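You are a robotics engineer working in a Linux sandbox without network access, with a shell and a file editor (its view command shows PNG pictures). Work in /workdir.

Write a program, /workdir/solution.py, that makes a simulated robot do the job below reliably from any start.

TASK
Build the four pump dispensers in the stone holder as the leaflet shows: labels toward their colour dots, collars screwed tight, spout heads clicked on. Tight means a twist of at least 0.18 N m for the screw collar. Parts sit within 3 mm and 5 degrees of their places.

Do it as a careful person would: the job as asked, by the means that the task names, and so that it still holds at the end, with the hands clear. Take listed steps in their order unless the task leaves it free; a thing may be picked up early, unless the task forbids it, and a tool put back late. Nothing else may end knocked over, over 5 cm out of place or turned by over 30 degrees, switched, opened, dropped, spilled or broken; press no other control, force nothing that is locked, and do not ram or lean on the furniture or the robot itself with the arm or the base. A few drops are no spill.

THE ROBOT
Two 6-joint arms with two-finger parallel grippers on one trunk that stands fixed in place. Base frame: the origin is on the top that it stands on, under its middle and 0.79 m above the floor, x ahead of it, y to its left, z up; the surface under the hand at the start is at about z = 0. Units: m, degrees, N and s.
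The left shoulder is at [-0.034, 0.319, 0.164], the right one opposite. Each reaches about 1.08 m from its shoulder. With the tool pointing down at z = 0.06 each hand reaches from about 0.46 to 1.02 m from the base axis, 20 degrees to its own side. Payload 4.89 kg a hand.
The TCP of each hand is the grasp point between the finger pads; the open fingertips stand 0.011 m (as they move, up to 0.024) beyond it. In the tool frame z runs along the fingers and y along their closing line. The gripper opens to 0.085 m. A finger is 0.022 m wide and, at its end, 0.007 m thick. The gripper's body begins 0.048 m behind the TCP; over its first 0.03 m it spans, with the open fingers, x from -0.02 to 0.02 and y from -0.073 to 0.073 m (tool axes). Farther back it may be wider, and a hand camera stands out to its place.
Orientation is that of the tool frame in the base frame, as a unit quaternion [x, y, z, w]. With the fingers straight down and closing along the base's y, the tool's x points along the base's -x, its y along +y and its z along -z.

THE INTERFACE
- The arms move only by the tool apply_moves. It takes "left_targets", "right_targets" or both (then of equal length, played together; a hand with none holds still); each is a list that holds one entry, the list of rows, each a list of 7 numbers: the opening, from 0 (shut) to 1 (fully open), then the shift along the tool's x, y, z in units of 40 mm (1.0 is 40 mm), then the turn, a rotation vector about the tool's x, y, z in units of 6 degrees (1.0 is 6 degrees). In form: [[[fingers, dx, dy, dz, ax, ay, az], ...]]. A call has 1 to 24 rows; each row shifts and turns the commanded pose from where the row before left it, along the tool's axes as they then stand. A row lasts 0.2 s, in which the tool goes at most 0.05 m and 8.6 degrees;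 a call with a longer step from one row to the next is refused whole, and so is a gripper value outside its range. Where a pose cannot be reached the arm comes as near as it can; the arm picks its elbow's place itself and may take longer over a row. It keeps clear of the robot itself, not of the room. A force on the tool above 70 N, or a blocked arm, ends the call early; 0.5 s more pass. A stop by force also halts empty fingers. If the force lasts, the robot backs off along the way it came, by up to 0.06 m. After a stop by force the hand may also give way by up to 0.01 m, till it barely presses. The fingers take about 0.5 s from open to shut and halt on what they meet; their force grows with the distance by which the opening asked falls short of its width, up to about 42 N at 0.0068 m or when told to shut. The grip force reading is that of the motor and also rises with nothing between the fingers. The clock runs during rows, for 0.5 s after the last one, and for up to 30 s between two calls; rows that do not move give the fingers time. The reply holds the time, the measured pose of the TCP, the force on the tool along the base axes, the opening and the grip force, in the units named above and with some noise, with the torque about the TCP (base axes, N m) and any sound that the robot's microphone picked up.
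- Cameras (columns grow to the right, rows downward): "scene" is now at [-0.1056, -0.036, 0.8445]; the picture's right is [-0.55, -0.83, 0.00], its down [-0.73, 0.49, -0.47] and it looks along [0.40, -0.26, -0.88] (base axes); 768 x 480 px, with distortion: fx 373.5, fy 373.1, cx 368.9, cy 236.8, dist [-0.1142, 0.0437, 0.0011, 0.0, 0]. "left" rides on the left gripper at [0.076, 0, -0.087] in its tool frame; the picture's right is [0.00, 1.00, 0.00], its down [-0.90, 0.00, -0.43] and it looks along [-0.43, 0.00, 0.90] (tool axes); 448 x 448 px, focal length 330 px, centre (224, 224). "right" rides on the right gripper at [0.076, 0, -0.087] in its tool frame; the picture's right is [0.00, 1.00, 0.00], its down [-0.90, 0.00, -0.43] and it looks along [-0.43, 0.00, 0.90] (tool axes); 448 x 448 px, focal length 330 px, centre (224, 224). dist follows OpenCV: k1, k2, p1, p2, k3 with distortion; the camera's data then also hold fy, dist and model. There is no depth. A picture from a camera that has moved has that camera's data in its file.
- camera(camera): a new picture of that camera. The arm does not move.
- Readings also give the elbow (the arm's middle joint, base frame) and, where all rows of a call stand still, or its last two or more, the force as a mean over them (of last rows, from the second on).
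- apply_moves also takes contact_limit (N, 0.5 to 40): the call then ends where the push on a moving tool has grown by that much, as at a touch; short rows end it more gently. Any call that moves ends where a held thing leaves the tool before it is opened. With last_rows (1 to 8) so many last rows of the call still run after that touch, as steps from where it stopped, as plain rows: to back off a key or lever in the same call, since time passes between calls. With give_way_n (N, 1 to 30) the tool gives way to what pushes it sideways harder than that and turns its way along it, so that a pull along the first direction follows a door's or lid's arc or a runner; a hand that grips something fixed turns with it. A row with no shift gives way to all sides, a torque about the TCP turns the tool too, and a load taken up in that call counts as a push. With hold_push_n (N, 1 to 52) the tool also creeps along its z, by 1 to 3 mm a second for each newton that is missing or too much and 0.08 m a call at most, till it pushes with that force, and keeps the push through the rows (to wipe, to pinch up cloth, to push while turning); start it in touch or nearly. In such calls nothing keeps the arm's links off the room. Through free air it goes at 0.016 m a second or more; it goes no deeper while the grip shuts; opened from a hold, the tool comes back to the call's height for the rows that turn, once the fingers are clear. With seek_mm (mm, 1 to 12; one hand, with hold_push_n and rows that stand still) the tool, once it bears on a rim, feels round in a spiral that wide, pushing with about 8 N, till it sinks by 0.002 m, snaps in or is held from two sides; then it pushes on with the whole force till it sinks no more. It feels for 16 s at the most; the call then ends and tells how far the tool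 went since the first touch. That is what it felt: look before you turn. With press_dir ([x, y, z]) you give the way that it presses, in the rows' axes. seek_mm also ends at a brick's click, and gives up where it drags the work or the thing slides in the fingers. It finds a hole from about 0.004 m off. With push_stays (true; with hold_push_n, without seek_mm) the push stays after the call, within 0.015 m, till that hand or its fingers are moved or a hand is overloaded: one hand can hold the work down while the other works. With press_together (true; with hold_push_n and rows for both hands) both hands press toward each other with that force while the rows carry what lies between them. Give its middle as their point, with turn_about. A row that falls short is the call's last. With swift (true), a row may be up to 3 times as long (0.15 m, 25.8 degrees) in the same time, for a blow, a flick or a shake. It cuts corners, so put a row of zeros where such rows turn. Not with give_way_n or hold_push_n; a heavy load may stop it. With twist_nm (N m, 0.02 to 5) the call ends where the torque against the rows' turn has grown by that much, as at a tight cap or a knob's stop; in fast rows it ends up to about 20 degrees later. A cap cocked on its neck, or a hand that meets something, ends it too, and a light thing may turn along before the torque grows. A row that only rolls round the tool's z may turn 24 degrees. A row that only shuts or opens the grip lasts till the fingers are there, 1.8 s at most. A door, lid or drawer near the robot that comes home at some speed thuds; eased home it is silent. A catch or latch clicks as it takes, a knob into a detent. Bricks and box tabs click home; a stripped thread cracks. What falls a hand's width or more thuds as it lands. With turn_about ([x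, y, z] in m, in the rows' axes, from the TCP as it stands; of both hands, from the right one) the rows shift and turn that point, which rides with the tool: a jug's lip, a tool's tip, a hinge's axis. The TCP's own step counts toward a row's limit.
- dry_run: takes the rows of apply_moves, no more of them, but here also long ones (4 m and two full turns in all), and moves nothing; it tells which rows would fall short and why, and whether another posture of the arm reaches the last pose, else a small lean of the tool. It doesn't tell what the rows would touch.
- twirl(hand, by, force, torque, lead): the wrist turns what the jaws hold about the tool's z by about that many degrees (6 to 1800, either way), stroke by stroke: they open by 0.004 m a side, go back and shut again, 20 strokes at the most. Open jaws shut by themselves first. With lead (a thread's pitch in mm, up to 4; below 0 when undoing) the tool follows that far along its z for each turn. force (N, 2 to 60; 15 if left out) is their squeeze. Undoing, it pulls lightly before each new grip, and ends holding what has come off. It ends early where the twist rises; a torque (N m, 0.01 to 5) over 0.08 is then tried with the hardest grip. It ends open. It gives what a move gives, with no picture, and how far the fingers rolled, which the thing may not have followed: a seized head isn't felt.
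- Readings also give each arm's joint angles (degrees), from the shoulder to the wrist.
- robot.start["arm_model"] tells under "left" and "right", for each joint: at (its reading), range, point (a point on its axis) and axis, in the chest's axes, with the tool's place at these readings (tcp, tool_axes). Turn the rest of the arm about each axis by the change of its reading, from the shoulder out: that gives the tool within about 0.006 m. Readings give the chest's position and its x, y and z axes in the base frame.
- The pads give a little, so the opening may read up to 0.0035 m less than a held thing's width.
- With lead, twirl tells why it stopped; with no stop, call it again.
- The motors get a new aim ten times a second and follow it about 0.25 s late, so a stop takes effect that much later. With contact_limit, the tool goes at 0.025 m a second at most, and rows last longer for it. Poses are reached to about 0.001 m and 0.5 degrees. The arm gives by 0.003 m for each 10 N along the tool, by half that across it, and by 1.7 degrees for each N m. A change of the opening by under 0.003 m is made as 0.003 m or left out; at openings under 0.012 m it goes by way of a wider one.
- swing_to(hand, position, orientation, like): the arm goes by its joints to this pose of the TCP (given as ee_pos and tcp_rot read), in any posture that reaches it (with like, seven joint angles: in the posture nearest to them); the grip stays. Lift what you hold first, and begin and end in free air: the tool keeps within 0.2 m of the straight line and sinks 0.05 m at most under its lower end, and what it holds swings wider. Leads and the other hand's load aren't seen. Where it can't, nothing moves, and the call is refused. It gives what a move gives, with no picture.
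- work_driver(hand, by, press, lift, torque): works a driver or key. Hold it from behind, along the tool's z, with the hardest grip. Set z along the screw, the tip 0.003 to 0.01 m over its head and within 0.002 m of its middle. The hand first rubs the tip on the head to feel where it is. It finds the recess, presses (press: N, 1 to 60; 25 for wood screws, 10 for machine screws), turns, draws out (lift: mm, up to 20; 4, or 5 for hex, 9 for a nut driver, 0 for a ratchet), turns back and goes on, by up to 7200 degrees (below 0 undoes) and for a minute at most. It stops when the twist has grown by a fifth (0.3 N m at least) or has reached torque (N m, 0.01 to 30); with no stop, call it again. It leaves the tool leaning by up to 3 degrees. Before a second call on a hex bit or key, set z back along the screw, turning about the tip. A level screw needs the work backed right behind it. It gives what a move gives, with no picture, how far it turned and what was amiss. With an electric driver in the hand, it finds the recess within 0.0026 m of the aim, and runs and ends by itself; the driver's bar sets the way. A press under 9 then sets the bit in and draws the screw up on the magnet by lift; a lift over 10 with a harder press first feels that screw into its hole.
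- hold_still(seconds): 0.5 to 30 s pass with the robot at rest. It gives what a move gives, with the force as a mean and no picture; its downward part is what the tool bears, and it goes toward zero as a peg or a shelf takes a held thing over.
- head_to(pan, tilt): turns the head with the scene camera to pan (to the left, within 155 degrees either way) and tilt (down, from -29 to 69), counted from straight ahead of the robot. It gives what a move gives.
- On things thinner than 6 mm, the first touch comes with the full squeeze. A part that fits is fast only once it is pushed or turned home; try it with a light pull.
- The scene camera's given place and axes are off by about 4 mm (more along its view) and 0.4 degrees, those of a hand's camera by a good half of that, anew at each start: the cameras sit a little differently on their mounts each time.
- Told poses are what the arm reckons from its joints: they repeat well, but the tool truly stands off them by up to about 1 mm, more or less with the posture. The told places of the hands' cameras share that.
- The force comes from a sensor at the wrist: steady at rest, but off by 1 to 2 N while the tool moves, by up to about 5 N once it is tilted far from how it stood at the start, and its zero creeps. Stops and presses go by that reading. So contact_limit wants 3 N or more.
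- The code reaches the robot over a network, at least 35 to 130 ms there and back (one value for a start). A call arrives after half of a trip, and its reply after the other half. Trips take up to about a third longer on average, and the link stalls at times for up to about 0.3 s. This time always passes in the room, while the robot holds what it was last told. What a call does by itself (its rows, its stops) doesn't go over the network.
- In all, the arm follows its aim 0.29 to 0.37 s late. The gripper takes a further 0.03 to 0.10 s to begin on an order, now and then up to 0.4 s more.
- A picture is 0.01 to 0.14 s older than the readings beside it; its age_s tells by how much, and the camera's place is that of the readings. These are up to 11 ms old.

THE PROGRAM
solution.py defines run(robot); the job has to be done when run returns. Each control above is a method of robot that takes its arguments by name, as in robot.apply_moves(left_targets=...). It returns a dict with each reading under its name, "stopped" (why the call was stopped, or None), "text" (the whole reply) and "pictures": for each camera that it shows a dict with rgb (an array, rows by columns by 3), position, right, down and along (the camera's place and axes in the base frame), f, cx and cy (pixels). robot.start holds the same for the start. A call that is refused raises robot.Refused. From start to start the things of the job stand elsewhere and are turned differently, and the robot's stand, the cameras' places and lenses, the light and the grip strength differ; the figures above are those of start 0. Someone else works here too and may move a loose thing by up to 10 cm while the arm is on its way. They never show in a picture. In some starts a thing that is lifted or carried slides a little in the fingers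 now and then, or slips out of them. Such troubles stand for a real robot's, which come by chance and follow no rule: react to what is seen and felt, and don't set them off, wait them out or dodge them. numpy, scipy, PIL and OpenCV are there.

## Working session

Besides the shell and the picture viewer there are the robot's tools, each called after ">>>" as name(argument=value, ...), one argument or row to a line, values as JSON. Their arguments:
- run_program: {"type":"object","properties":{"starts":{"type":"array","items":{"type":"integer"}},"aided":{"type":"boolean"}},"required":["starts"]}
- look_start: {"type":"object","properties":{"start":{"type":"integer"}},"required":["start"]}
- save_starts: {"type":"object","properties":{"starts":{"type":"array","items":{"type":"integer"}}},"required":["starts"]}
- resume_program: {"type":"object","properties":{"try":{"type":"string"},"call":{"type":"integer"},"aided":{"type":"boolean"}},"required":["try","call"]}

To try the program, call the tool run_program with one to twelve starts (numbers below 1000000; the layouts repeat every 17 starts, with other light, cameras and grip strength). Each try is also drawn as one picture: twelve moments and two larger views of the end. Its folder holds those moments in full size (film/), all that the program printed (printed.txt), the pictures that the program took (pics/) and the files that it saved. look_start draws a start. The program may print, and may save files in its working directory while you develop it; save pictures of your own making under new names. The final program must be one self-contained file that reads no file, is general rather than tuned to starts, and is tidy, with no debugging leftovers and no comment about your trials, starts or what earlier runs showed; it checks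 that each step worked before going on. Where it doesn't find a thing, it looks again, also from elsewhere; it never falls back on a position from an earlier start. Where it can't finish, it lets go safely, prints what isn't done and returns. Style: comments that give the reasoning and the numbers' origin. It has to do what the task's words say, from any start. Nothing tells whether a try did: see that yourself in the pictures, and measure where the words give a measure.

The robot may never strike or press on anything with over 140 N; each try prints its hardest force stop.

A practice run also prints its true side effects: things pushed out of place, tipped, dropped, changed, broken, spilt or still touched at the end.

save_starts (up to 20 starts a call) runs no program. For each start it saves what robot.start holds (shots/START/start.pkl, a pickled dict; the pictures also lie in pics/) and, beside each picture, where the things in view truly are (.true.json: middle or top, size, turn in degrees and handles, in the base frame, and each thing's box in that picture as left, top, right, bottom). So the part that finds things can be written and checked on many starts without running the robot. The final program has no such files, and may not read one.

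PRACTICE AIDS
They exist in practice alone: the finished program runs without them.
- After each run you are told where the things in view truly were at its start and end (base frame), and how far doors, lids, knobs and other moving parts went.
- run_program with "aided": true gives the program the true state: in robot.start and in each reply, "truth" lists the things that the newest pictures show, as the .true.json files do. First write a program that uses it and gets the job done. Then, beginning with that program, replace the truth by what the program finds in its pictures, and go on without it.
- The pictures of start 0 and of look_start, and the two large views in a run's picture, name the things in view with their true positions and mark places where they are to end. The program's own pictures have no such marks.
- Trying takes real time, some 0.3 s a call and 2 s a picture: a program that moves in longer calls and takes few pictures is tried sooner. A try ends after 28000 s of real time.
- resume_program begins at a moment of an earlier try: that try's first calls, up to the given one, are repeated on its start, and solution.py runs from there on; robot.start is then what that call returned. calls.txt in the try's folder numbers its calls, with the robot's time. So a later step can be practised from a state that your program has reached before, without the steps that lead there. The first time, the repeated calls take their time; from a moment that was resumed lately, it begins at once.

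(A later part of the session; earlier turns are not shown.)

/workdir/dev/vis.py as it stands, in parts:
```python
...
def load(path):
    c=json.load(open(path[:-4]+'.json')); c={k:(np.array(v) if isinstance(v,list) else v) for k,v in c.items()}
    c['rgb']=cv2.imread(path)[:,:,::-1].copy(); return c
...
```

```bash
cd /workdir; cat src/f_steps.py dev/d_aided.py dev/mk_aided.sh dev/mont.py
```

```text
    # ----- looking -----
    def view(self, hand, target, distance, headings, pitches):
        """The nearest posture from which the hand's camera has a free sight of the target. The
        camera stands off it toward one of the headings and looks down at one of the pitches."""
        heading, pitch = grid(headings, pitches)
        axes = pointing(heading, 14 - pitch)   # 14 degrees off the tool's z is clear of the fingers
        eye = target + distance * apply(turn("z", heading) @ turn("y", pitch), UP)
        q = inverse(hand, eye - axes @ CAMERA_PLACE, axes)
        other, blocks = PARKED[OTHER[hand]], self.blocks()
        leeway = self.room.leeway(hand, q, hand_balls(Arm.FULL), blocks, other, False)
        sight = target + np.linspace(0.025 / distance, 1, 25)[:, None, None] * (eye - target)
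        hidden = distances(sight, self.blocks(target) + [post(SHOULDER, 0.07, 0.23)]).min(0) < 0.005
        cost = np.where((leeway > 0.003) & ~hidden, np.abs((q - self.arms[hand].q) * [1, 1, 1, 0.5, 0.5, 0.2]).sum(-1), np.inf)
        return q[np.argmin(cost)] if np.isfinite(cost).any() else None

    def look_at(self, target, distance, headings=range(0, 360, 15), pitches=(0, 12, 24), hands=None):
        """A picture of the target by whichever hand can take one, or None."""
        for hand in hands or (self.hand, OTHER[self.hand]):
            q = self.view(hand, np.asarray(target, float), distance, headings, pitches)
            if q is not None and self.arms[hand].load is None:
                try:
                    self.travel(self.use(hand), q, Arm.FULL)
                except Trouble:
                    continue
                return self.eyes.take(self.arms[hand])
        return None

    def survey(self):
        pictures = []
        for x, y, pitches in ((0.33, 0.16, [20]), (0.33, -0.02, [20]), (0.31, -0.20, [10]), (0.31, -0.38, [10]), (0.30, -0.56, [10, 20, 30])):
            pictures.append(self.look_at((x, y, 0), 0.42, range(90, 200, 15) if y < -0.3 else [180], pitches, ["left"]))
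        pictures = [p for p in pictures if p]
        self.holder = self.eyes.search("holder", pictures)[0]
        for kind in STEPS:
            self.loose += self.eyes.search(kind, pictures)
        pumps = np.array([t.p for t in self.loose if t.kind == "pump"])
        along = np.linalg.svd(pumps - pumps.mean(0))[2][0]
        self.rack = [block(pumps.mean(0), 0.128, 0.016, 0.049, bearing(along))]
        print('SURVEY', len(pictures), [(t.kind, t.p.tolist(), round(t.yaw)) for t in self.loose])
        shots = [self.look_at(self.holder.at(x, 0, HOLDER_TOP), 0.24, hands=["left"]) for x in (-0.06, 0.06)]
        self.holder = self.eyes.measure(self.holder, [s for s in shots if s])

    # ----- the single steps -----
    def settle(self, arm, p, axes):
        """Goes to a pose and takes out what error is left."""
        for _ in range(2):
            if arm.line(p, axes, rest=1):
                raise Trouble(f"the {arm.hand} arm was stopped: {arm.reply['stopped']}")
            if np.linalg.norm(arm.p - p) < 0.0004:
                break
        if np.linalg.norm(arm.p - p) > 0.003:
            raise Trouble(f"the {arm.hand} arm does not get where it should")

    def pick(self, plan):
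        arm, thing = self.use(plan.hand), plan.thing
        width, opening, low = GRIP[thing.kind]
        side = plan.heading - thing.yaw
        self.travel(arm, self.hover(arm.hand, thing, plan.heading, plan.lean, HOVER_PICK), Arm.FULL)
        pictures = []
        for gap in (HEIGHT[thing.kind] - low + 0.018, HEIGHT[thing.kind] - low + 0.004):
            pictures.append(self.eyes.take(arm))
            seen = self.eyes.measure(thing, pictures)
            if seen is None:
                self.loose.remove(thing)
                raise Trouble(f"a {thing.kind} is not where it was")
            thing.p, thing.axes = seen.p, seen.axes
            heading = plan.heading if thing.kind in ("pump", "collar") else thing.yaw + side
            p, axes = grip_pose(thing, heading, plan.lean)
            arm.line(p + gap * UP, axes, opening=opening, rest=1)
        if arm.line(p, axes, step=0.005, contact_limit=5):
            raise Trouble(f"the fingers met something beside a {thing.kind}")
        DBG('at grip', arm, p, axes)
        load = thing.seen_from(arm.p, arm.axes)
        load.p[1] = 0   # the fingers centre it
        if abs(arm.grip(0) - width) > 0.003:
            raise Trouble(f"the fingers did not close on a {thing.kind}")
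        DBG('shut', arm)
        arm.load = load
        self.loose.remove(thing)
        self.eyes.take(arm)
        arm.line(arm.p + hover_rise(thing, HOVER_PICK) * UP, step=0.02)
        DBG('lifted', arm)

    def holding(self, arm, goal, axes=None):
        """The tool pose that puts the load's foot on the goal's, with the load turned as the goal
        is; a round load is only set upright, from the given tool axes."""
        load = arm.load
        if load.kind in ("pump", "collar"):
            now = axes @ load.axes[:, 2]
            axes = Rotation.from_rotvec(np.cross(now, UP)).as_matrix() @ axes
        else:
            axes = goal.axes @ load.axes.T
        return goal.p - axes @ load.p, axes

    def place(self, plan, pocket):
        arm, kind = self.arms[plan.hand], plan.thing.kind
        goal = self.home(kind, pocket)
        p, axes = grip_pose(goal, plan.goal_heading, plan.lean)
        p = p + hover_rise(goal, HOVER_PLACE) * UP
        # Stop a little short, so that the load does not hide its place from the camera.
        shifts = np.outer([0.035, 0.02, 0], turn("z", plan.goal_heading)[:, 0])
        q = inverse(arm.hand, p - shifts, axes)
        free = self.room.leeway(arm.hand, q, self.tool_balls(arm.width, arm.load), self.blocks(), self.arms[OTHER[arm.hand]].q, False) > 0
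        self.travel(arm, q[np.argmax(free) if free.any() else -1])
        picture = self.eyes.take(arm)
        load = self.eyes.in_hand(arm, picture)
        print('   in hand', kind, arm.load.p, '->', load and load.p, load and np.round(Rotation.from_matrix(load.axes.T @ arm.load.axes).as_rotvec(degrees=True), 1))
        if load is None:
            arm.load = None
            raise Trouble(f"a {kind} slipped out")
        arm.load = load
        self.holder = self.eyes.measure(self.holder, [picture]) or self.holder
        goal = self.home(kind, pocket)
        p, axes = self.holding(arm, goal, axes)
        entry = {"bottle": 0.022, "pump": 0.070, "collar": 0.044, "head": 0.0125}[kind]
        arm.line(p + hover_rise(goal, HOVER_PLACE) * UP, axes)
        self.settle(arm, p + (entry + 0.005) * UP, axes)
        DBG('over', arm, p, axes)
        self.eyes.take(arm)
        limit = {"bottle": 8, "pump": 5, "collar": 4, "head": 4}[kind]
        arm.line(p - 0.003 * UP, axes, step=0.005, contact_limit=limit)
        DBG('in', arm, p, axes)
        if kind == "head":
            arm.line(arm.p - 0.014 * UP, axes, step=0.003, contact_limit=17)
            DBG('push', arm, p, axes)
        arm.grip(GRIP[kind][0] + 0.010)
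        arm.load = None
        self.built[pocket].append(kind)
        arm.line(p + hover_rise(goal, HOVER_PLACE) * UP, axes, opening=None)
        picture = self.eyes.take(arm)
        seen = self.eyes.measure(goal, [picture])
        print('   PLACED', kind, pocket, seen and (seen.p - goal.p), seen and round(wrap(seen.yaw - goal.yaw)))

    def tighten(self, pocket):
        """Screws a collar down, stroke by stroke, till it resists with more than the twist asked."""
        collar = self.home("collar", pocket)
        collar.p[2] += 0.0085
        headings = np.arange(0.0, 360, 10)
        best = None
        for hand in ("left", "right"):
            free = np.isfinite(self.column_costs(hand, collar, headings, 0 * headings, 0.044, HOVER_PLACE))
            for i in np.flatnonzero(free):   # screwing turns clockwise, toward lower headings
                run = next((n for n in range(1, 19) if not free[i - n]), 19) - 1
                q = self.hover(hand, collar, headings[i], 0, HOVER_PLACE)
                run = min(run, int(abs(q[5] - 170) // 10) if hand == "right" else int(abs(q[5] + 170) // 10))
                score = run - 0.005 * abs(q - self.arms[hand].q).sum() - 6 * (hand == "right")
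                if best is None or score > best[0]:
                    best = score, hand, headings[i], 10.0 * run
        _, hand, heading, stroke = best
        arm = self.use(hand)
        self.travel(arm, self.hover(hand, collar, heading, 0, HOVER_PLACE), 0.044)
        self.eyes.take(arm)
        p, axes = grip_pose(collar, heading, 0)
        self.settle(arm, p + 0.025 * UP, axes)
        self.eyes.take(arm)
        arm.line(p, axes, step=0.005, contact_limit=5)
        print('   screw', hand, heading, stroke)
        turned = 0
        while turned < 1500:
            arm.grip(0)
            before, start = arm.torque[2], arm.axes
            count = int(stroke // 20) + 1
            row = [0, 0, 0, 0.003 * stroke / 360 / count / 0.04, 0, 0, stroke / count / 6]
            stopped = arm.play([row] * count, twist_nm=0.25)["stopped"]
            went = (bearing(start[:, 0]) - bearing(arm.axes[:, 0]) + 20) % 360 - 20
            turned += went
            DBG('stroke %.0f %.3f' % (went, arm.torque[2] - before), arm, p)
            if stopped:
                arm.play([[0, 0, 0, 0, 0, 0, -4.5 / 6]])
                DBG('back', arm, p)
                arm.grip(0.044)
                break
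            arm.grip(0.044)
            count = int(went // 22) + 1
            arm.play([[0.044 / 0.085, 0, 0, 0, 0, 0, -went / count / 6]] * count)
        arm.line(p + hover_rise(collar, HOVER_PLACE) * UP)
        picture = self.eyes.take(arm)
        for kind in STEPS[:3]:
            goal = self.home(kind, pocket)
            seen = self.eyes.measure(goal, [picture])
            print('   SCREWED', round(turned), kind, pocket, seen and (seen.p - goal.p), seen and round(wrap(seen.yaw - goal.yaw)))

    def build(self):
        for arm in self.arms.values():
            self.eyes.take(arm)
        self.travel(self.arms["left"], PARKED["left"])
        self.unfold(self.arms["right"])
        self.use("left")
        self.survey()
        for kind in STEPS:
            for _ in range(6):
                todo = [k for k in range(4) if kind not in self.built[k]]
                if not todo:
                    break
                todo.sort(key=lambda k: -np.linalg.norm((self.home(kind, k).p - SHOULDER)[:2]))
                pairs = [(t, self.home(kind, t.colour if kind == "bottle" else todo[0])) for t in self.loose if t.kind == kind]
                plan = self.choose(pairs)
                if plan is None:
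                    print("NO PLAN", kind)
                    break
                print("PLAN", kind, plan.hand, plan.thing.p, plan.lean, plan.heading, plan.goal_heading, round(plan.cost))
                try:
                    self.pick(plan)
                    self.place(plan, plan.thing.colour if kind == "bottle" else todo[0])
                except Trouble as trouble:
                    arm = self.arms[plan.hand]
                    print("TROUBLE", trouble, arm.reply["text"][-400:])
                    if arm.load:
                        return
                    arm.line(arm.p + max(0.2 - arm.p[2], 0) * UP, opening=GRIP[kind][1])
                    s = self.look_at(plan.thing.p, 0.35)
                    for t in self.eyes.search(kind, [s]):
                        if all(np.linalg.norm((t.p - o.p)[:2]) > 0.015 for o in self.things() if o.kind != "holder"):
                            print('   found', t.p, t.axes[2, 2])
                            self.loose.append(t)
            if kind == "collar":
                for k in range(4):
                    if "collar" in self.built[k]:
                        self.tighten(k)
        for k in (0, 3):
            self.look_at(self.home("collar", k).p, 0.25, pitches=(24, 35))
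        self.travel(self.arms[self.hand], PARKED[self.hand])


def DBG(tag, arm, p=None, axes=None):
    print('     ', tag, 't', arm.reply['time'], '' if p is None else np.round((arm.p - p) * 1e3, 1), '' if axes is None else np.round(Rotation.from_matrix(axes.T @ arm.axes).as_rotvec(degrees=True), 1),
          'f', arm.force, 'm', arm.torque[2], 'w', arm.width, 'g', arm.reply[arm.hand + '_grasp_force'],
          [l[:70] for l in arm.reply['text'].split('\n') if not l.startswith(('left_', 'right_', 'chest', 'head pan', 'time')) and 'joints allow' not in l])


def run(robot):
    np.set_printoptions(precision=4, suppress=True, linewidth=200)
    job = Job(robot)
    try:
        job.build()
    finally:
        job.eyes.save()

import pickle
CAMERA_PLACE = np.array([0.076, 0.0, -0.087])
NAMES = {'holder': 'stone holder', 'bottle': 'square bottle', 'pump': 'dip tube pump', 'collar': 'screw collar', 'head': 'spout head'}
class Eyes:
    def __init__(self, robot):
        self.robot = robot; self.log = []
    def take(self, arm):
        import inspect
        d = self.robot.camera(camera=arm.hand); pic = dict(d['pictures'][arm.hand])
        pic.update(truth=d.get('truth', []), hand=arm.hand, tcp=arm.p.copy(), axes=arm.axes.copy(), width=arm.width, q=arm.q.copy(), load=arm.load and (arm.load.kind, arm.load.p.copy(), arm.load.axes.copy()), tag=inspect.stack()[1].function)
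        self.log.append(pic); return pic
    def save(self):
        pickle.dump(self.log, open('log.pkl', 'wb'))
    def things(self, kind, pictures):
        out = []
        for pic in pictures[::-1]:
            for t in pic['truth']:
                if t['name'] != NAMES[kind]: continue
                th = Thing(kind, np.array(t['centre']) - HEIGHT[kind]/2*UP, t['yaw']); th.tilt = t['tilt']
                if kind == 'head': th.p = th.at(0, 0.010, 0)
                if kind == 'bottle':
                    cols = []
                    for a in np.arange(0, 360, 30):
                        v = th.at(0.016*np.cos(np.radians(a)), 0.016*np.sin(np.radians(a)), 0.078) - pic['position']
                        u, w = [int(224 + 329.8*(v @ pic[k])/(v @ pic['along'])) for k in ('right', 'down')]
                        if 0 <= u < 448 and 0 <= w < 270: cols.append(pic['rgb'][w, u])
                    if len(cols) > 8:
                        r, g, b = np.median(cols, 0) + 1
                        th.colour = 3 if g > r else 1 if b > g else 0 if b < 0.3*r and r > 1.6*g and r > 85 else 2
                        th.rgb = (r, g, b)
                same = [o for o in out if np.linalg.norm(o.p - th.p) < 0.01]
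                if not same: out.append(th)
                elif same[0].colour is None and th.colour is not None: same[0].colour = th.colour; same[0].rgb = th.rgb
        if kind == 'bottle' and len(out) == 4 and len({t.colour for t in out} - {None}) < 4:
            warm = sorted([t for t in out if t.colour in (0, 2)], key=lambda t: -t.rgb[0])
            if len(warm) == 2: warm[0].colour, warm[1].colour = 0, 2
        return out
    search = things
    def measure(self, thing, pictures):
        c = [t for t in self.things(thing.kind, pictures[-1:]) if np.linalg.norm((t.p - thing.p)[:2]) < 0.012 and abs(t.p[2] - thing.p[2]) < 0.03]
        if c and c[0].tilt: print('   tilt', c[0].tilt)
        return c[0] if c else None
    def in_hand(self, arm, picture):
        th = self.measure(arm.load.carried_by(arm.p, arm.axes), [picture])
        if th is None: return None
        th = th.seen_from(arm.p, arm.axes)
        print('   true in hand', th.p)
        return th if np.linalg.norm(th.p - arm.load.p) > 0.0015 else arm.load
cd /workdir; cat src/a_geometry.py src/b_room.py src/c_things.py dev/d_aided.py src/e_job.py src/f_steps.py > solution.py
import sys,cv2,numpy as np
def mont(files,out,cols=3,scale=1.0,rot=True,gain=1.0):
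    ims=[]
    for f in files:
        im=cv2.imread(f)
        if rot and 'scene' not in f: im=im[::-1,::-1]
        im=cv2.resize(im,None,fx=scale,fy=scale,interpolation=cv2.INTER_CUBIC if scale>=1 else cv2.INTER_AREA)
        im=np.clip(im*gain,0,255).astype(np.uint8)
        cv2.putText(im,f.split('/')[-1][:-4],(5,18),0,0.55,(0,255,255),1); ims.append(im)
    while len(ims)%cols: ims.append(np.zeros_like(ims[0]))
    cv2.imwrite(out,np.vstack([np.hstack(ims[i:i+cols]) for i in range(0,len(ims),cols)]))
if __name__=='__main__':
    mont(sys.argv[5:],sys.argv[1],int(sys.argv[2]),float(sys.argv[3]),True,float(sys.argv[4]))
```

```bash
cd /workdir; sh dev/mk_aided.sh; ls runs/016_start0; ls runs/016_start0/pics | head -20; python3 -c "
import pickle
L=pickle.load(open('runs/016_start0/log.pkl','rb'))
print(L[0].keys())
for i,p in enumerate(L): print(i,p['hand'],p['tag'],p['tcp'].round(3),p['width'],p['load'] and p['load'][0], end=' | ')
print(L[3]['truth'])
"; cat dev/vis.py
```

```text
calls.txt
film
film.png
log.pkl
pics
printed.txt
solution.py
000_left.json
000_left.png
000_right.json
000_right.png
000_scene.json
000_scene.png
001_left.json
001_left.png
002_right.json
002_right.png
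009_left.json
009_left.png
011_left.json
011_left.png
014_left.json
014_left.png
016_left.json
016_left.png
019_left.json
019_left.png
dict_keys(['position', 'right', 'down', 'along', 'f', 'cx', 'cy', 'age_s', 'rgb', 'truth', 'hand', 'tcp', 'axes', 'width', 'q', 'load', 'tag'])
0 left build [ 0.384 -0.061  0.306] 0.0853 None | 1 right build [ 0.14  -0.659  0.309] 0.0853 None | 2 left look_at [0.271 0.16  0.315] 0.0853 None | 3 left look_at [ 0.271 -0.021  0.316] 0.0853 None | 4 left look_at [ 0.307 -0.2    0.323] 0.0853 None | 5 left look_at [ 0.3   -0.447  0.301] 0.0853 None | 6 left look_at [ 0.277 -0.254  0.17 ] 0.0853 None | 7 left look_at [ 0.357 -0.264  0.169] 0.0853 None | 8 left pick [0.35  0.07  0.196] 0.0853 None | 9 left pick [0.35  0.07  0.139] 0.0603 None | 10 left pick [0.35  0.07  0.077] 0.044 bottle | 11 left place [ 0.31  -0.173  0.23 ] 0.044 bottle | 12 left place [ 0.303 -0.207  0.107] 0.044 bottle | 13 left place [ 0.303 -0.207  0.23 ] 0.054 None | 14 left pick [0.427 0.073 0.199] 0.0848 None | 15 left pick [0.427 0.073 0.139] 0.0601 None | 16 left pick [0.428 0.073 0.077] 0.044 bottle | 17 left place [ 0.403 -0.228  0.23 ] 0.044 bottle | 18 left place [ 0.369 -0.221  0.107] 0.044 bottle | 19 left place [ 0.369 -0.221  0.23 ] 0.054 None | 20 left pick [ 0.315 -0.009  0.198] 0.0848 None | 21 left pick [ 0.316 -0.009  0.139] 0.0601 None | 22 left pick [ 0.317 -0.008  0.077] 0.044 bottle | 23 left place [ 0.47  -0.242  0.23 ] 0.044 bottle | 24 left place [ 0.434 -0.235  0.106] 0.044 bottle | 25 left place [ 0.435 -0.235  0.23 ] 0.054 None | 26 left pick [ 0.43  -0.006  0.197] 0.0848 None | 27 left pick [ 0.43  -0.004  0.139] 0.0601 None | 28 left pick [ 0.43  -0.005  0.077] 0.044 bottle | 29 left place [ 0.27  -0.201  0.229] 0.044 bottle | 30 left place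 [ 0.236 -0.192  0.107] 0.044 bottle | 31 left place [ 0.237 -0.193  0.23 ] 0.054 None | 32 right pick [ 0.338 -0.492  0.225] 0.0853 None | 33 right pick [ 0.338 -0.493  0.153] 0.0344 None | 34 right pick [ 0.338 -0.493  0.107] 0.0127 pump | 35 right place [ 0.467 -0.218  0.256] 0.0127 pump | 36 right place [ 0.436 -0.235  0.206] 0.0127 pump | 37 right place [ 0.435 -0.234  0.258] 0.0237 None | 38 right pick [ 0.404 -0.493  0.226] 0.0853 None | 39 right pick [ 0.403 -0.493  0.153] 0.0344 None | 40 right pick [ 0.404 -0.494  0.107] 0.0132 pump | 41 right place [ 0.404 -0.214  0.257] 0.0132 pump | 42 right place [ 0.369 -0.221  0.206] 0.0132 pump | 43 right place [ 0.369 -0.221  0.258] 0.0237 None | 44 right pick [ 0.274 -0.496  0.228] 0.0853 None | 45 right pick [ 0.274 -0.497  0.156] 0.0344 None | 46 right pick [ 0.274 -0.497  0.109] 0.0132 pump | 47 right place [ 0.339 -0.193  0.26 ] 0.0132 pump | 48 right place [ 0.308 -0.206  0.208] 0.0132 pump | 49 right place [ 0.308 -0.206  0.26 ] 0.0237 None | 50 right pick [ 0.209 -0.498  0.228] 0.0848 None | 51 right pick [ 0.211 -0.499  0.156] 0.034 None | 52 right pick [ 0.211 -0.499  0.109] 0.0127 pump | 53 right place [ 0.275 -0.178  0.259] 0.0127 pump | 54 right place [ 0.244 -0.191  0.208] 0.0127 pump | 55 right place [ 0.243 -0.19   0.261] 0.0237 None | 56 right pick [ 0.404 -0.435  0.154] 0.0853 None | 57 right pick [ 0.405 -0.435  0.065] 0.0463 None | 58 right pick [ 0.404 -0.435  0.033] 0.0295 collar | 59 right place [ 0.464 -0.213  0.186] 0.0295 collar | 60 right place [ 0.436 -0.235  0.167] 0.0295 collar | 61 right place [ 0.436 -0.235  0.186] 0.0407 None | 62 right pick [ 0.248 -0.424  0.156] 0.0848 None | 63 right pick [ 0.247 -0.425  0.068] 0.0461 None | 64 right pick [ 0.248 -0.424  0.035] 0.0295 collar | 65 right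 place [ 0.412 -0.214  0.189] 0.0295 collar | 66 right place [ 0.376 -0.219  0.168] 0.0295 collar | 67 right place [ 0.377 -0.219  0.189] 0.0396 None | 68 right pick [ 0.304 -0.442  0.158] 0.0853 None | 69 right pick [ 0.303 -0.442  0.067] 0.0463 None | 70 right pick [ 0.304 -0.442  0.035] 0.0304 collar | 71 right place [ 0.342 -0.193  0.19 ] 0.0304 collar | 72 right place [ 0.31  -0.205  0.168] 0.0304 collar | 73 right place [ 0.31  -0.204  0.188] 0.04 None | 74 right pick [ 0.147 -0.536  0.156] 0.0853 None | 75 right pick [ 0.147 -0.536  0.062] 0.0463 None | 76 right look_at [ 0.179 -0.564  0.249] 0.0853 None | 77 right pick [ 0.147 -0.536  0.156] 0.0853 None | 78 right pick [ 0.147 -0.535  0.061] 0.0463 None | 79 right look_at [ 0.179 -0.565  0.249] 0.0853 None | 80 right pick [ 0.147 -0.535  0.156] 0.0853 None | 81 right pick [ 0.148 -0.537  0.061] 0.0463 None | 82 right look_at [ 0.179 -0.564  0.248] 0.0853 None | 83 left tighten [ 0.303 -0.207  0.184] 0.044 None | 84 left tighten [ 0.302 -0.206  0.151] 0.044 None | 85 left tighten [ 0.302 -0.207  0.187] 0.0444 None | 86 left tighten [ 0.369 -0.22   0.186] 0.0444 None | 87 left tighten [ 0.369 -0.222  0.151] 0.0444 None | 88 left tighten [ 0.369 -0.221  0.187] 0.0444 None | 89 left tighten [ 0.437 -0.236  0.186] 0.0444 None | 90 left tighten [ 0.436 -0.235  0.151] 0.0444 None | 91 left tighten [ 0.436 -0.235  0.186] 0.044 None | 92 left pick [0.293 0.124 0.155] 0.0853 None | 93 left pick [0.293 0.125 0.063] 0.0364 None | 94 left look_at [0.294 0.124 0.253] 0.0853 None | 95 left pick [ 0.216 -0.11   0.155] 0.0853 None | 96 left pick [ 0.216 -0.11   0.062] 0.0364 None | 97 left pick [ 0.216 -0.11   0.026] 0.02 head | 98 left place [ 0.444 -0.201  0.187] 0.02 head | 99 left place [ 0.437 -0.235  0.166] 0.02 head | 100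 left place [ 0.435 -0.234  0.186] 0.03 None | 101 left pick [0.296 0.202 0.155] 0.0848 None | 102 left pick [0.296 0.202 0.063] 0.036 None | 103 left pick [0.296 0.202 0.028] 0.02 head | 104 left place [ 0.362 -0.255  0.189] 0.02 head | 105 left place [ 0.369 -0.221  0.167] 0.02 head | 106 left place [ 0.369 -0.22   0.183] 0.03 None | 107 left pick [0.193 0.057 0.156] 0.0853 None | 108 left pick [0.192 0.057 0.069] 0.036 None | 109 left pick [0.192 0.057 0.033] 0.0204 head | 110 left place [ 0.295 -0.242  0.187] 0.02 head | 111 left place [ 0.302 -0.207  0.166] 0.02 head | 112 left place [ 0.301 -0.206  0.182] 0.03 None | 113 left look_at [ 0.243 -0.182  0.247] 0.0848 None | 114 left look_at [ 0.425 -0.195  0.241] 0.0848 None | [{'name': 'stone holder', 'centre': [0.336, -0.214, 0.016], 'size': [0.28, 0.086, 0.032], 'yaw': -12.0, 'tilt': 0, 'foot_top_z': [0.0, 0.032]}, {'name': 'square bottle', 'centre': [0.43, -0.005, 0.053], 'size': [0.044, 0.044, 0.093], 'yaw': -88.0, 'tilt': 0, 'foot_top_z': [0.006, 0.099]}, {'name': 'square bottle', 'centre': [0.35, 0.07, 0.053], 'size': [0.044, 0.044, 0.093], 'yaw': -88.0, 'tilt': 0, 'foot_top_z': [0.006, 0.099]}, {'name': 'square bottle', 'centre': [0.427, 0.073, 0.053], 'size': [0.044, 0.044, 0.093], 'yaw': -88.0, 'tilt': 0, 'foot_top_z': [0.006, 0.099]}, {'name': 'square bottle', 'centre': [0.316, -0.009, 0.053], 'size': [0.044, 0.044, 0.093], 'yaw': -108.0, 'tilt': 0, 'foot_top_z': [0.006, 0.099]}, {'name': 'dip tube pump', 'centre': [0.206, -0.493, 0.06], 'size': [0.023, 0.023, 0.102], 'yaw': -90.0, 'tilt': 0, 'foot_top_z': [0.009, 0.111]}, {'name': 'dip tube pump', 'centre': [0.272, -0.493, 0.06], 'size': [0.023, 0.023, 0.102], 'yaw': -90.0, 'tilt': 0, 'foot_top_z': [0.009, 0.111]}, {'name': 'dip tube pump', 'centre': [0.338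, -0.493, 0.06], 'size': [0.023, 0.023, 0.102], 'yaw': -90.0, 'tilt': 0, 'foot_top_z': [0.009, 0.111]}, {'name': 'dip tube pump', 'centre': [0.404, -0.493, 0.06], 'size': [0.023, 0.023, 0.102], 'yaw': -90.0, 'tilt': 0, 'foot_top_z': [0.009, 0.111]}, {'name': 'screw collar', 'centre': [0.242, -0.429, 0.015], 'size': [0.03, 0.03, 0.017], 'yaw': -5.0, 'tilt': 0, 'foot_top_z': [0.006, 0.023]}, {'name': 'spout head', 'centre': [0.291, 0.115, 0.01], 'size': [0.02, 0.04, 0.02], 'yaw': -20.0, 'tilt': 0, 'foot_top_z': [0.0, 0.02]}, {'name': 'screw collar', 'centre': [0.142, -0.527, 0.009], 'size': [0.03, 0.03, 0.017], 'yaw': -29.0, 'tilt': 0, 'foot_top_z': [0.0, 0.017]}, {'name': 'spout head', 'centre': [0.209, -0.102, 0.01], 'size': [0.02, 0.04, 0.02], 'yaw': -140.0, 'tilt': 0, 'foot_top_z': [0.0, 0.02]}, {'name': 'screw collar', 'centre': [0.301, -0.449, 0.015], 'size': [0.03, 0.03, 0.017], 'yaw': -78.0, 'tilt': 0, 'foot_top_z': [0.006, 0.023]}, {'name': 'spout head', 'centre': [0.197, 0.066, 0.016], 'size': [0.02, 0.04, 0.02], 'yaw': 157.0, 'tilt': 0, 'foot_top_z': [0.006, 0.026]}, {'name': 'screw collar', 'centre': [0.404, -0.435, 0.015], 'size': [0.03, 0.03, 0.017], 'yaw': -90.0, 'tilt': 0, 'foot_top_z': [0.006, 0.023]}]
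from kin import *
import json
def load(path):
    c=json.load(open(path[:-4]+'.json')); c={k:(np.array(v) if isinstance(v,list) else v) for k,v in c.items()}
    c['rgb']=cv2.imread(path)[:,:,::-1].copy(); return c
def proj(c,P):
    P=np.atleast_2d(P)-c['position']; z=P@c['along']; x=P@c['right']/z; y=P@c['down']/z
    if 'dist' in c:
        k1,k2,p1,p2,k3=c['dist']; r2=x*x+y*y; s=1+k1*r2+k2*r2*r2
        x,y=x*s+2*p1*x*y+p2*(r2+2*x*x), y*s+p1*(r2+2*y*y)+2*p2*x*y
    return np.stack([c['cx']+c['f']*x,c['cy']+c.get('fy',c['f'])*y],-1)
def ray(c,u,v):
    if 'dist' in c:
        K=np.array([[c['f'],0,c['cx']],[0,c['fy'],c['cy']],[0,0,1]]); x,y=cv2.undistortPoints(np.array([[[u,v]]],float),K,c['dist'])[0,0]
    else: x,y=(u-c['cx'])/c['f'],(v-c['cy'])/c['f']
    return c['right']*x+c['down']*y+c['along']
def onz(c,u,v,z):
    d=ray(c,u,v); return c['position']+d*(z-c['position'][2])/d[2]
def ortho(c,z,x0,x1,y0,y1,res):
    xs=np.arange(x1,x0,-res); ys=np.arange(y1,y0,-res); X,Y=np.meshgrid(xs,ys,indexing='ij')
    uv=proj(c,np.stack([X.ravel(),Y.ravel(),np.full(X.size,z)],1)).reshape(X.shape+(2,)).astype(np.float32)
    return cv2.remap(c['rgb'],uv[...,0],uv[...,1],cv2.INTER_CUBIC)
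def plane(c,o,ax,ay,w,h0,h1,res,grid=0.005):
    us=np.arange(-w,w,res); vs=np.arange(h1,h0,-res); U,V=np.meshgrid(us,vs)
    P=np.array(o)+U[...,None]*np.array(ax)+V[...,None]*np.array(ay)
    uv=proj(c,P.reshape(-1,3)).reshape(U.shape+(2,)).astype(np.float32)
    im=cv2.remap(c['rgb'],uv[...,0],uv[...,1],cv2.INTER_CUBIC)[:,:,::-1].copy(); im=np.clip(im*1.3,0,255).astype(np.uint8); ov=im.copy()
    for u in np.arange(-np.floor(w/grid)*grid,w,grid): cv2.line(ov,(int(round((u+w)/res)),0),(int(round((u+w)/res)),im.shape[0]),(255,255,0),1)
    for v in np.arange(np.ceil(h0/grid)*grid,h1,grid):
        y=int(round((h1-v)/res)); cv2.line(ov,(0,y),(im.shape[1],y),(255,255,0),1); cv2.putText(im,'%.0f'%(v*1000),(0,y),0,0.45,(0,255,255)); cv2.putText(ov,'%.0f'%(v*1000),(0,y),0,0.45,(0,255,255))
    return cv2.addWeighted(im,0.75,ov,0.25,0)
```

>>> run_program(
  starts=[3,13],
  aided=true,
)

```text
start 3: the program ran to its end; ended at 690 s after 465 calls; force stops 0; side effects: none; picture: runs/018_start3/film.png
truly, at the start (base frame, m): stone holder middle [0.29, -0.13, 0.016], turned -90.0 degrees; square bottle middle [0.411, 0.082, 0.053], turned -89.0 degrees; square bottle middle [0.332, 0.158, 0.053], turned -89.0 degrees; square bottle middle [0.409, 0.16, 0.053], turned -89.0 degrees; square bottle middle [0.334, 0.08, 0.053], turned -89.0 degrees; dip tube pump middle [0.338, -0.393, 0.06], turned -90.0 degrees; dip tube pump middle [0.404, -0.393, 0.06], turned -90.0 degrees; spout head middle [0.254, 0.187, 0.016], turned -142.0 degrees; screw collar middle [0.159, -0.284, 0.009], turned -88.0 degrees; spout head middle [0.228, 0.054, 0.016], turned 116.0 degrees; screw collar middle [0.365, -0.473, 0.009], turned -104.0 degrees; spout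 head middle [0.174, 0.192, 0.016], turned -149.0 degrees; screw collar middle [0.435, -0.476, 0.009], turned 96.0 degrees; spout head middle [0.202, -0.14, 0.01], turned 119.0 degrees; bottle cap middle [0.559, -0.143, 0.185], turned -88.0 degrees; bottle cap middle [0.561, -0.024, 0.15], turned -87.0 degrees
truly, at the end (base frame, m): stone holder middle [0.29, -0.13, 0.016], turned -90.0 degrees; square bottle middle [0.29, -0.028, 0.057], turned -87.0 degrees; square bottle middle [0.29, -0.096, 0.057], turned -87.0 degrees; square bottle middle [0.29, -0.164, 0.057], turned -87.0 degrees; square bottle middle [0.29, -0.232, 0.057], turned -87.0 degrees; dip tube pump middle [0.29, -0.231, 0.084], turned -80.0 degrees; dip tube pump middle [0.29, -0.164, 0.084], turned 22.0 degrees; dip tube pump middle [0.29, -0.095, 0.084], turned -37.0 degrees; screw collar middle [0.29, -0.096, 0.099], turned 148.0 degrees; spout head middle [0.223, 0.122, 0.016], turned 102.0 degrees; screw collar middle [0.29, -0.164, 0.099], turned -80.0 degrees; spout head middle [0.28, -0.027, 0.133], turned -92.0 degrees; screw collar middle [0.29, -0.028, 0.099], turned -37.0 degrees; spout head middle [0.174, 0.192, 0.016], turned -149.0 degrees; screw collar middle [0.29, -0.232, 0.099], turned 112.0 degrees; spout head middle [0.202, -0.14, 0.01], turned 119.0 degrees
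truly, parts that move: flip lid turns from 0 (shut) to 150 (open) degrees: -0 at the start, -0 to -0 on the way, -0 at the end
      0.0007  0.0005] -2
PLAN head left [0.2072 0.1199 0.006 ] 0.0 192.0 0.0 4
   tilt 180
   tilt 180
      at grip t 643.7 [ 0.1  0.5 -0.2] [ 0.3 -0.3 -0.2] f [0.2 0.3 0. ] m 0.0 w 0.036 g 0.1 []
TROUBLE the fingers did not close on a head 0.09, 0.54, -0.33]
right_moment: [-0.1, 0.0, 0.0]
right_gripper_width: 0.0399
right_grasp_force: 0.1
right_joint angles: [159.5, 5.1, 0.0, 24.1, 29.5, 89.8, -0.5]
right_elbow: [0.022, -0.4129, 0.5869]
left joints allow a turn about the tool's z of: [220.0, -120.0]
chest position: [0.0002, -0.0001, 0.1638]
chest axes: [[1.0, 0.0, 0.0], [0.0, 1.0, 0.0], [0.0, 0.0, 1.0]]
head pan, tilt: [-22.0, 63.5]
PLAN head left [0.2072 0.1199 0.006 ] 0.0 192.0 0.0 4
   tilt 180
   tilt 180
      at grip t 654.5 [-0.  -0.6  0.3] [ 0.2  0.  -0.2] f [0.1 0.4 0.3] m 0.01 w 0.036 g 0.1 []
TROUBLE the fingers did not close on a head , 0.59, -0.29]
right_moment: [-0.13, 0.04, -0.01]
right_gripper_width: 0.0399
right_grasp_force: 0.1
right_joint angles: [159.5, 5.1, 0.0, 24.1, 29.5, 89.8, -0.5]
right_elbow: [0.0219, -0.413, 0.5871]
left joints allow a turn about the tool's z of: [220.0, -120.0]
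chest position: [0.0002, -0.0001, 0.1638]
chest axes: [[1.0, 0.0, 0.0], [0.0, 1.0, 0.0], [0.0, 0.0, 1.0]]
head pan, tilt: [-22.0, 63.5]
PLAN head left [0.2082 0.1199 0.006 ] 0.0 192.0 0.0 4
   tilt 180
   tilt 180
      at grip t 665.9 [-0.2  0.5 -0.1] [-0.2 -0.1  0.2] f [0.1 0.3 0.2] m 0.0 w 0.0355 g 0.1 []
TROUBLE the fingers did not close on a head 1, 0.68, -0.28]
right_moment: [-0.15, 0.03, -0.01]
right_gripper_width: 0.0399
right_grasp_force: 0.2
right_joint angles: [159.5, 5.1, 0.0, 24.1, 29.5, 89.8, -0.5]
right_elbow: [0.022, -0.4129, 0.587]
left joints allow a turn about the tool's z of: [220.0, -120.0]
chest position: [0.0002, -0.0001, 0.1638]
chest axes: [[1.0, 0.0, 0.0], [0.0, 1.0, 0.0], [0.0, 0.0, 1.0]]
head pan, tilt: [-22.0, 63.5]
PLAN head left [0.2092 0.1199 0.006 ] 0.0 192.0 0.0 4
   tilt 180
   tilt 180
      at grip t 676.7 [ 0.6 -0.1  0.2] [0.2 0.1 0.1] f [ 0.1  0.5 -0.3] m 0.01 w 0.036 g 0.1 []
TROUBLE the fingers did not close on a head , 0.68, -0.22]
right_moment: [-0.13, 0.02, -0.01]
right_gripper_width: 0.0399
right_grasp_force: 0.2
right_joint angles: [159.5, 5.1, 0.0, 24.1, 29.5, 89.8, -0.5]
right_elbow: [0.022, -0.4129, 0.5871]
left joints allow a turn about the tool's z of: [220.0, -120.0]
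chest position: [0.0002, -0.0001, 0.1638]
chest axes: [[1.0, 0.0, 0.0], [0.0, 1.0, 0.0], [0.0, 0.0, 1.0]]
head pan, tilt: [-22.0, 63.5]

start 13: the program ran to its end; ended at 641 s after 453 calls; force stops 0; side effects: none; picture: runs/018_start13/film.png
truly, at the start (base frame, m): stone holder middle [0.304, -0.186, 0.016], turned -153.0 degrees; square bottle middle [0.42, 0.029, 0.053], turned -90.0 degrees; square bottle middle [0.343, 0.107, 0.053], turned -90.0 degrees; square bottle middle [0.42, 0.107, 0.053], turned -90.0 degrees; square bottle middle [0.343, 0.029, 0.053], turned -90.0 degrees; dip tube pump middle [0.338, -0.443, 0.06], turned -90.0 degrees; dip tube pump middle [0.404, -0.443, 0.06], turned -90.0 degrees; spout head middle [0.238, 0.094, 0.016], turned -3.0 degrees; spout head middle [0.259, 0.02, 0.016], turned 8.0 degrees; screw collar middle [0.385, -0.526, 0.009], turned -27.0 degrees; spout head middle [0.209, 0.174, 0.01], turned 137.0 degrees; screw collar middle [0.34, -0.373, 0.015], turned -81.0 degrees; spout head middle [0.192, 0.04, 0.016], turned -66.0 degrees; flip lid middle [0.535, 0.052, 0.179], turned to -0.0 degrees (shut 0.0, open 150.0); bottle cap middle [0.561, -0.074, 0.15], turned -87.0 degrees; bottle cap middle [0.559, -0.193, 0.185], turned -88.0 degrees
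truly, at the end (base frame, m): stone holder middle [0.304, -0.186, 0.016], turned -153.0 degrees; square bottle middle [0.395, -0.141, 0.057], turned -150.0 degrees; square bottle middle [0.335, -0.171, 0.057], turned -150.0 degrees; square bottle middle [0.274, -0.202, 0.057], turned -150.0 degrees; square bottle middle [0.213, -0.232, 0.057], turned -150.0 degrees; dip tube pump middle [0.213, -0.231, 0.084], turned -79.0 degrees; dip tube pump middle [0.273, -0.202, 0.084], turned -37.0 degrees; dip tube pump middle [0.335, -0.172, 0.084], turned -39.0 degrees; dip tube pump middle [0.396, -0.141, 0.084], turned -37.0 degrees; screw collar middle [0.213, -0.232, 0.099], turned -74.0 degrees; spout head middle [0.238, 0.094, 0.016], turned -3.0 degrees; screw collar middle [0.274, -0.202, 0.099], turned -126.0 degrees; spout head middle [0.259, 0.02, 0.016], turned 8.0 degrees; screw collar middle [0.395, -0.141, 0.099], turned 24.0 degrees; spout head middle [0.209, 0.174, 0.01], turned 137.0 degrees; screw collar middle [0.334, -0.171, 0.099], turned -19.0 degrees
truly, parts that move: flip lid turns from 0 (shut) to 150 (open) degrees: -0 at the start, -0 to -0 on the way, -0 at the end
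the fingers met something beside a head 0.4]
right_elbow: [0.0241, -0.4138, 0.5879]
left joints allow a turn about the tool's z of: [70.0, -270.0]
chest position: [-0.0, -0.0001, 0.164]
chest axes: [[1.0, 0.0, 0.0], [0.0, 1.0, 0.0], [0.0, 0.0, 1.0]]
head pan, tilt: [-27.1, 62.0]
stopped in row 5 (left hand): the force on the tool changed by as much as was asked; the commanded pose now lies on the row's line, as far along as the tool got
   found [ 0.4718 -0.2027  0.    ] 1.0
PLAN head left [0.2022 0.1667 0.    ] 0.0 407.0 117.0 2
TROUBLE the fingers met something beside a head 0.4]
right_elbow: [0.0241, -0.4138, 0.5879]
left joints allow a turn about the tool's z of: [70.0, -270.0]
chest position: [-0.0, -0.0001, 0.164]
chest axes: [[1.0, 0.0, 0.0], [0.0, 1.0, 0.0], [0.0, 0.0, 1.0]]
head pan, tilt: [-27.1, 62.0]
stopped in row 5 (left hand): the force on the tool changed by as much as was asked; the commanded pose now lies on the row's line, as far along as the tool got
PLAN head left [0.2022 0.1667 0.    ] 0.0 407.0 117.0 2
TROUBLE the fingers met something beside a head 0.4]
right_elbow: [0.0241, -0.4138, 0.5879]
left joints allow a turn about the tool's z of: [70.0, -270.0]
chest position: [-0.0, -0.0001, 0.164]
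chest axes: [[1.0, 0.0, 0.0], [0.0, 1.0, 0.0], [0.0, 0.0, 1.0]]
head pan, tilt: [-27.1, 62.0]
stopped in row 5 (left hand): the force on the tool changed by as much as was asked; the commanded pose now lies on the row's line, as far along as the tool got
PLAN head left [0.2022 0.1667 0.    ] 0.0 407.0 117.0 2
TROUBLE the fingers met something beside a head 0.4]
right_elbow: [0.0241, -0.4138, 0.5879]
left joints allow a turn about the tool's z of: [70.0, -270.0]
chest position: [-0.0, -0.0001, 0.164]
chest axes: [[1.0, 0.0, 0.0], [0.0, 1.0, 0.0], [0.0, 0.0, 1.0]]
head pan, tilt: [-27.1, 62.0]
stopped in row 5 (left hand): the force on the tool changed by as much as was asked; the commanded pose now lies on the row's line, as far along as the tool got
PLAN head left [0.2022 0.1667 0.    ] 0.0 407.0 117.0 2
TROUBLE the fingers met something beside a head 0.4]
right_elbow: [0.0241, -0.4138, 0.5879]
left joints allow a turn about the tool's z of: [70.0, -270.0]
chest position: [-0.0, -0.0001, 0.164]
chest axes: [[1.0, 0.0, 0.0], [0.0, 1.0, 0.0], [0.0, 0.0, 1.0]]
head pan, tilt: [-27.1, 62.0]
stopped in row 5 (left hand): the force on the tool changed by as much as was asked; the commanded pose now lies on the row's line, as far along as the tool got
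```

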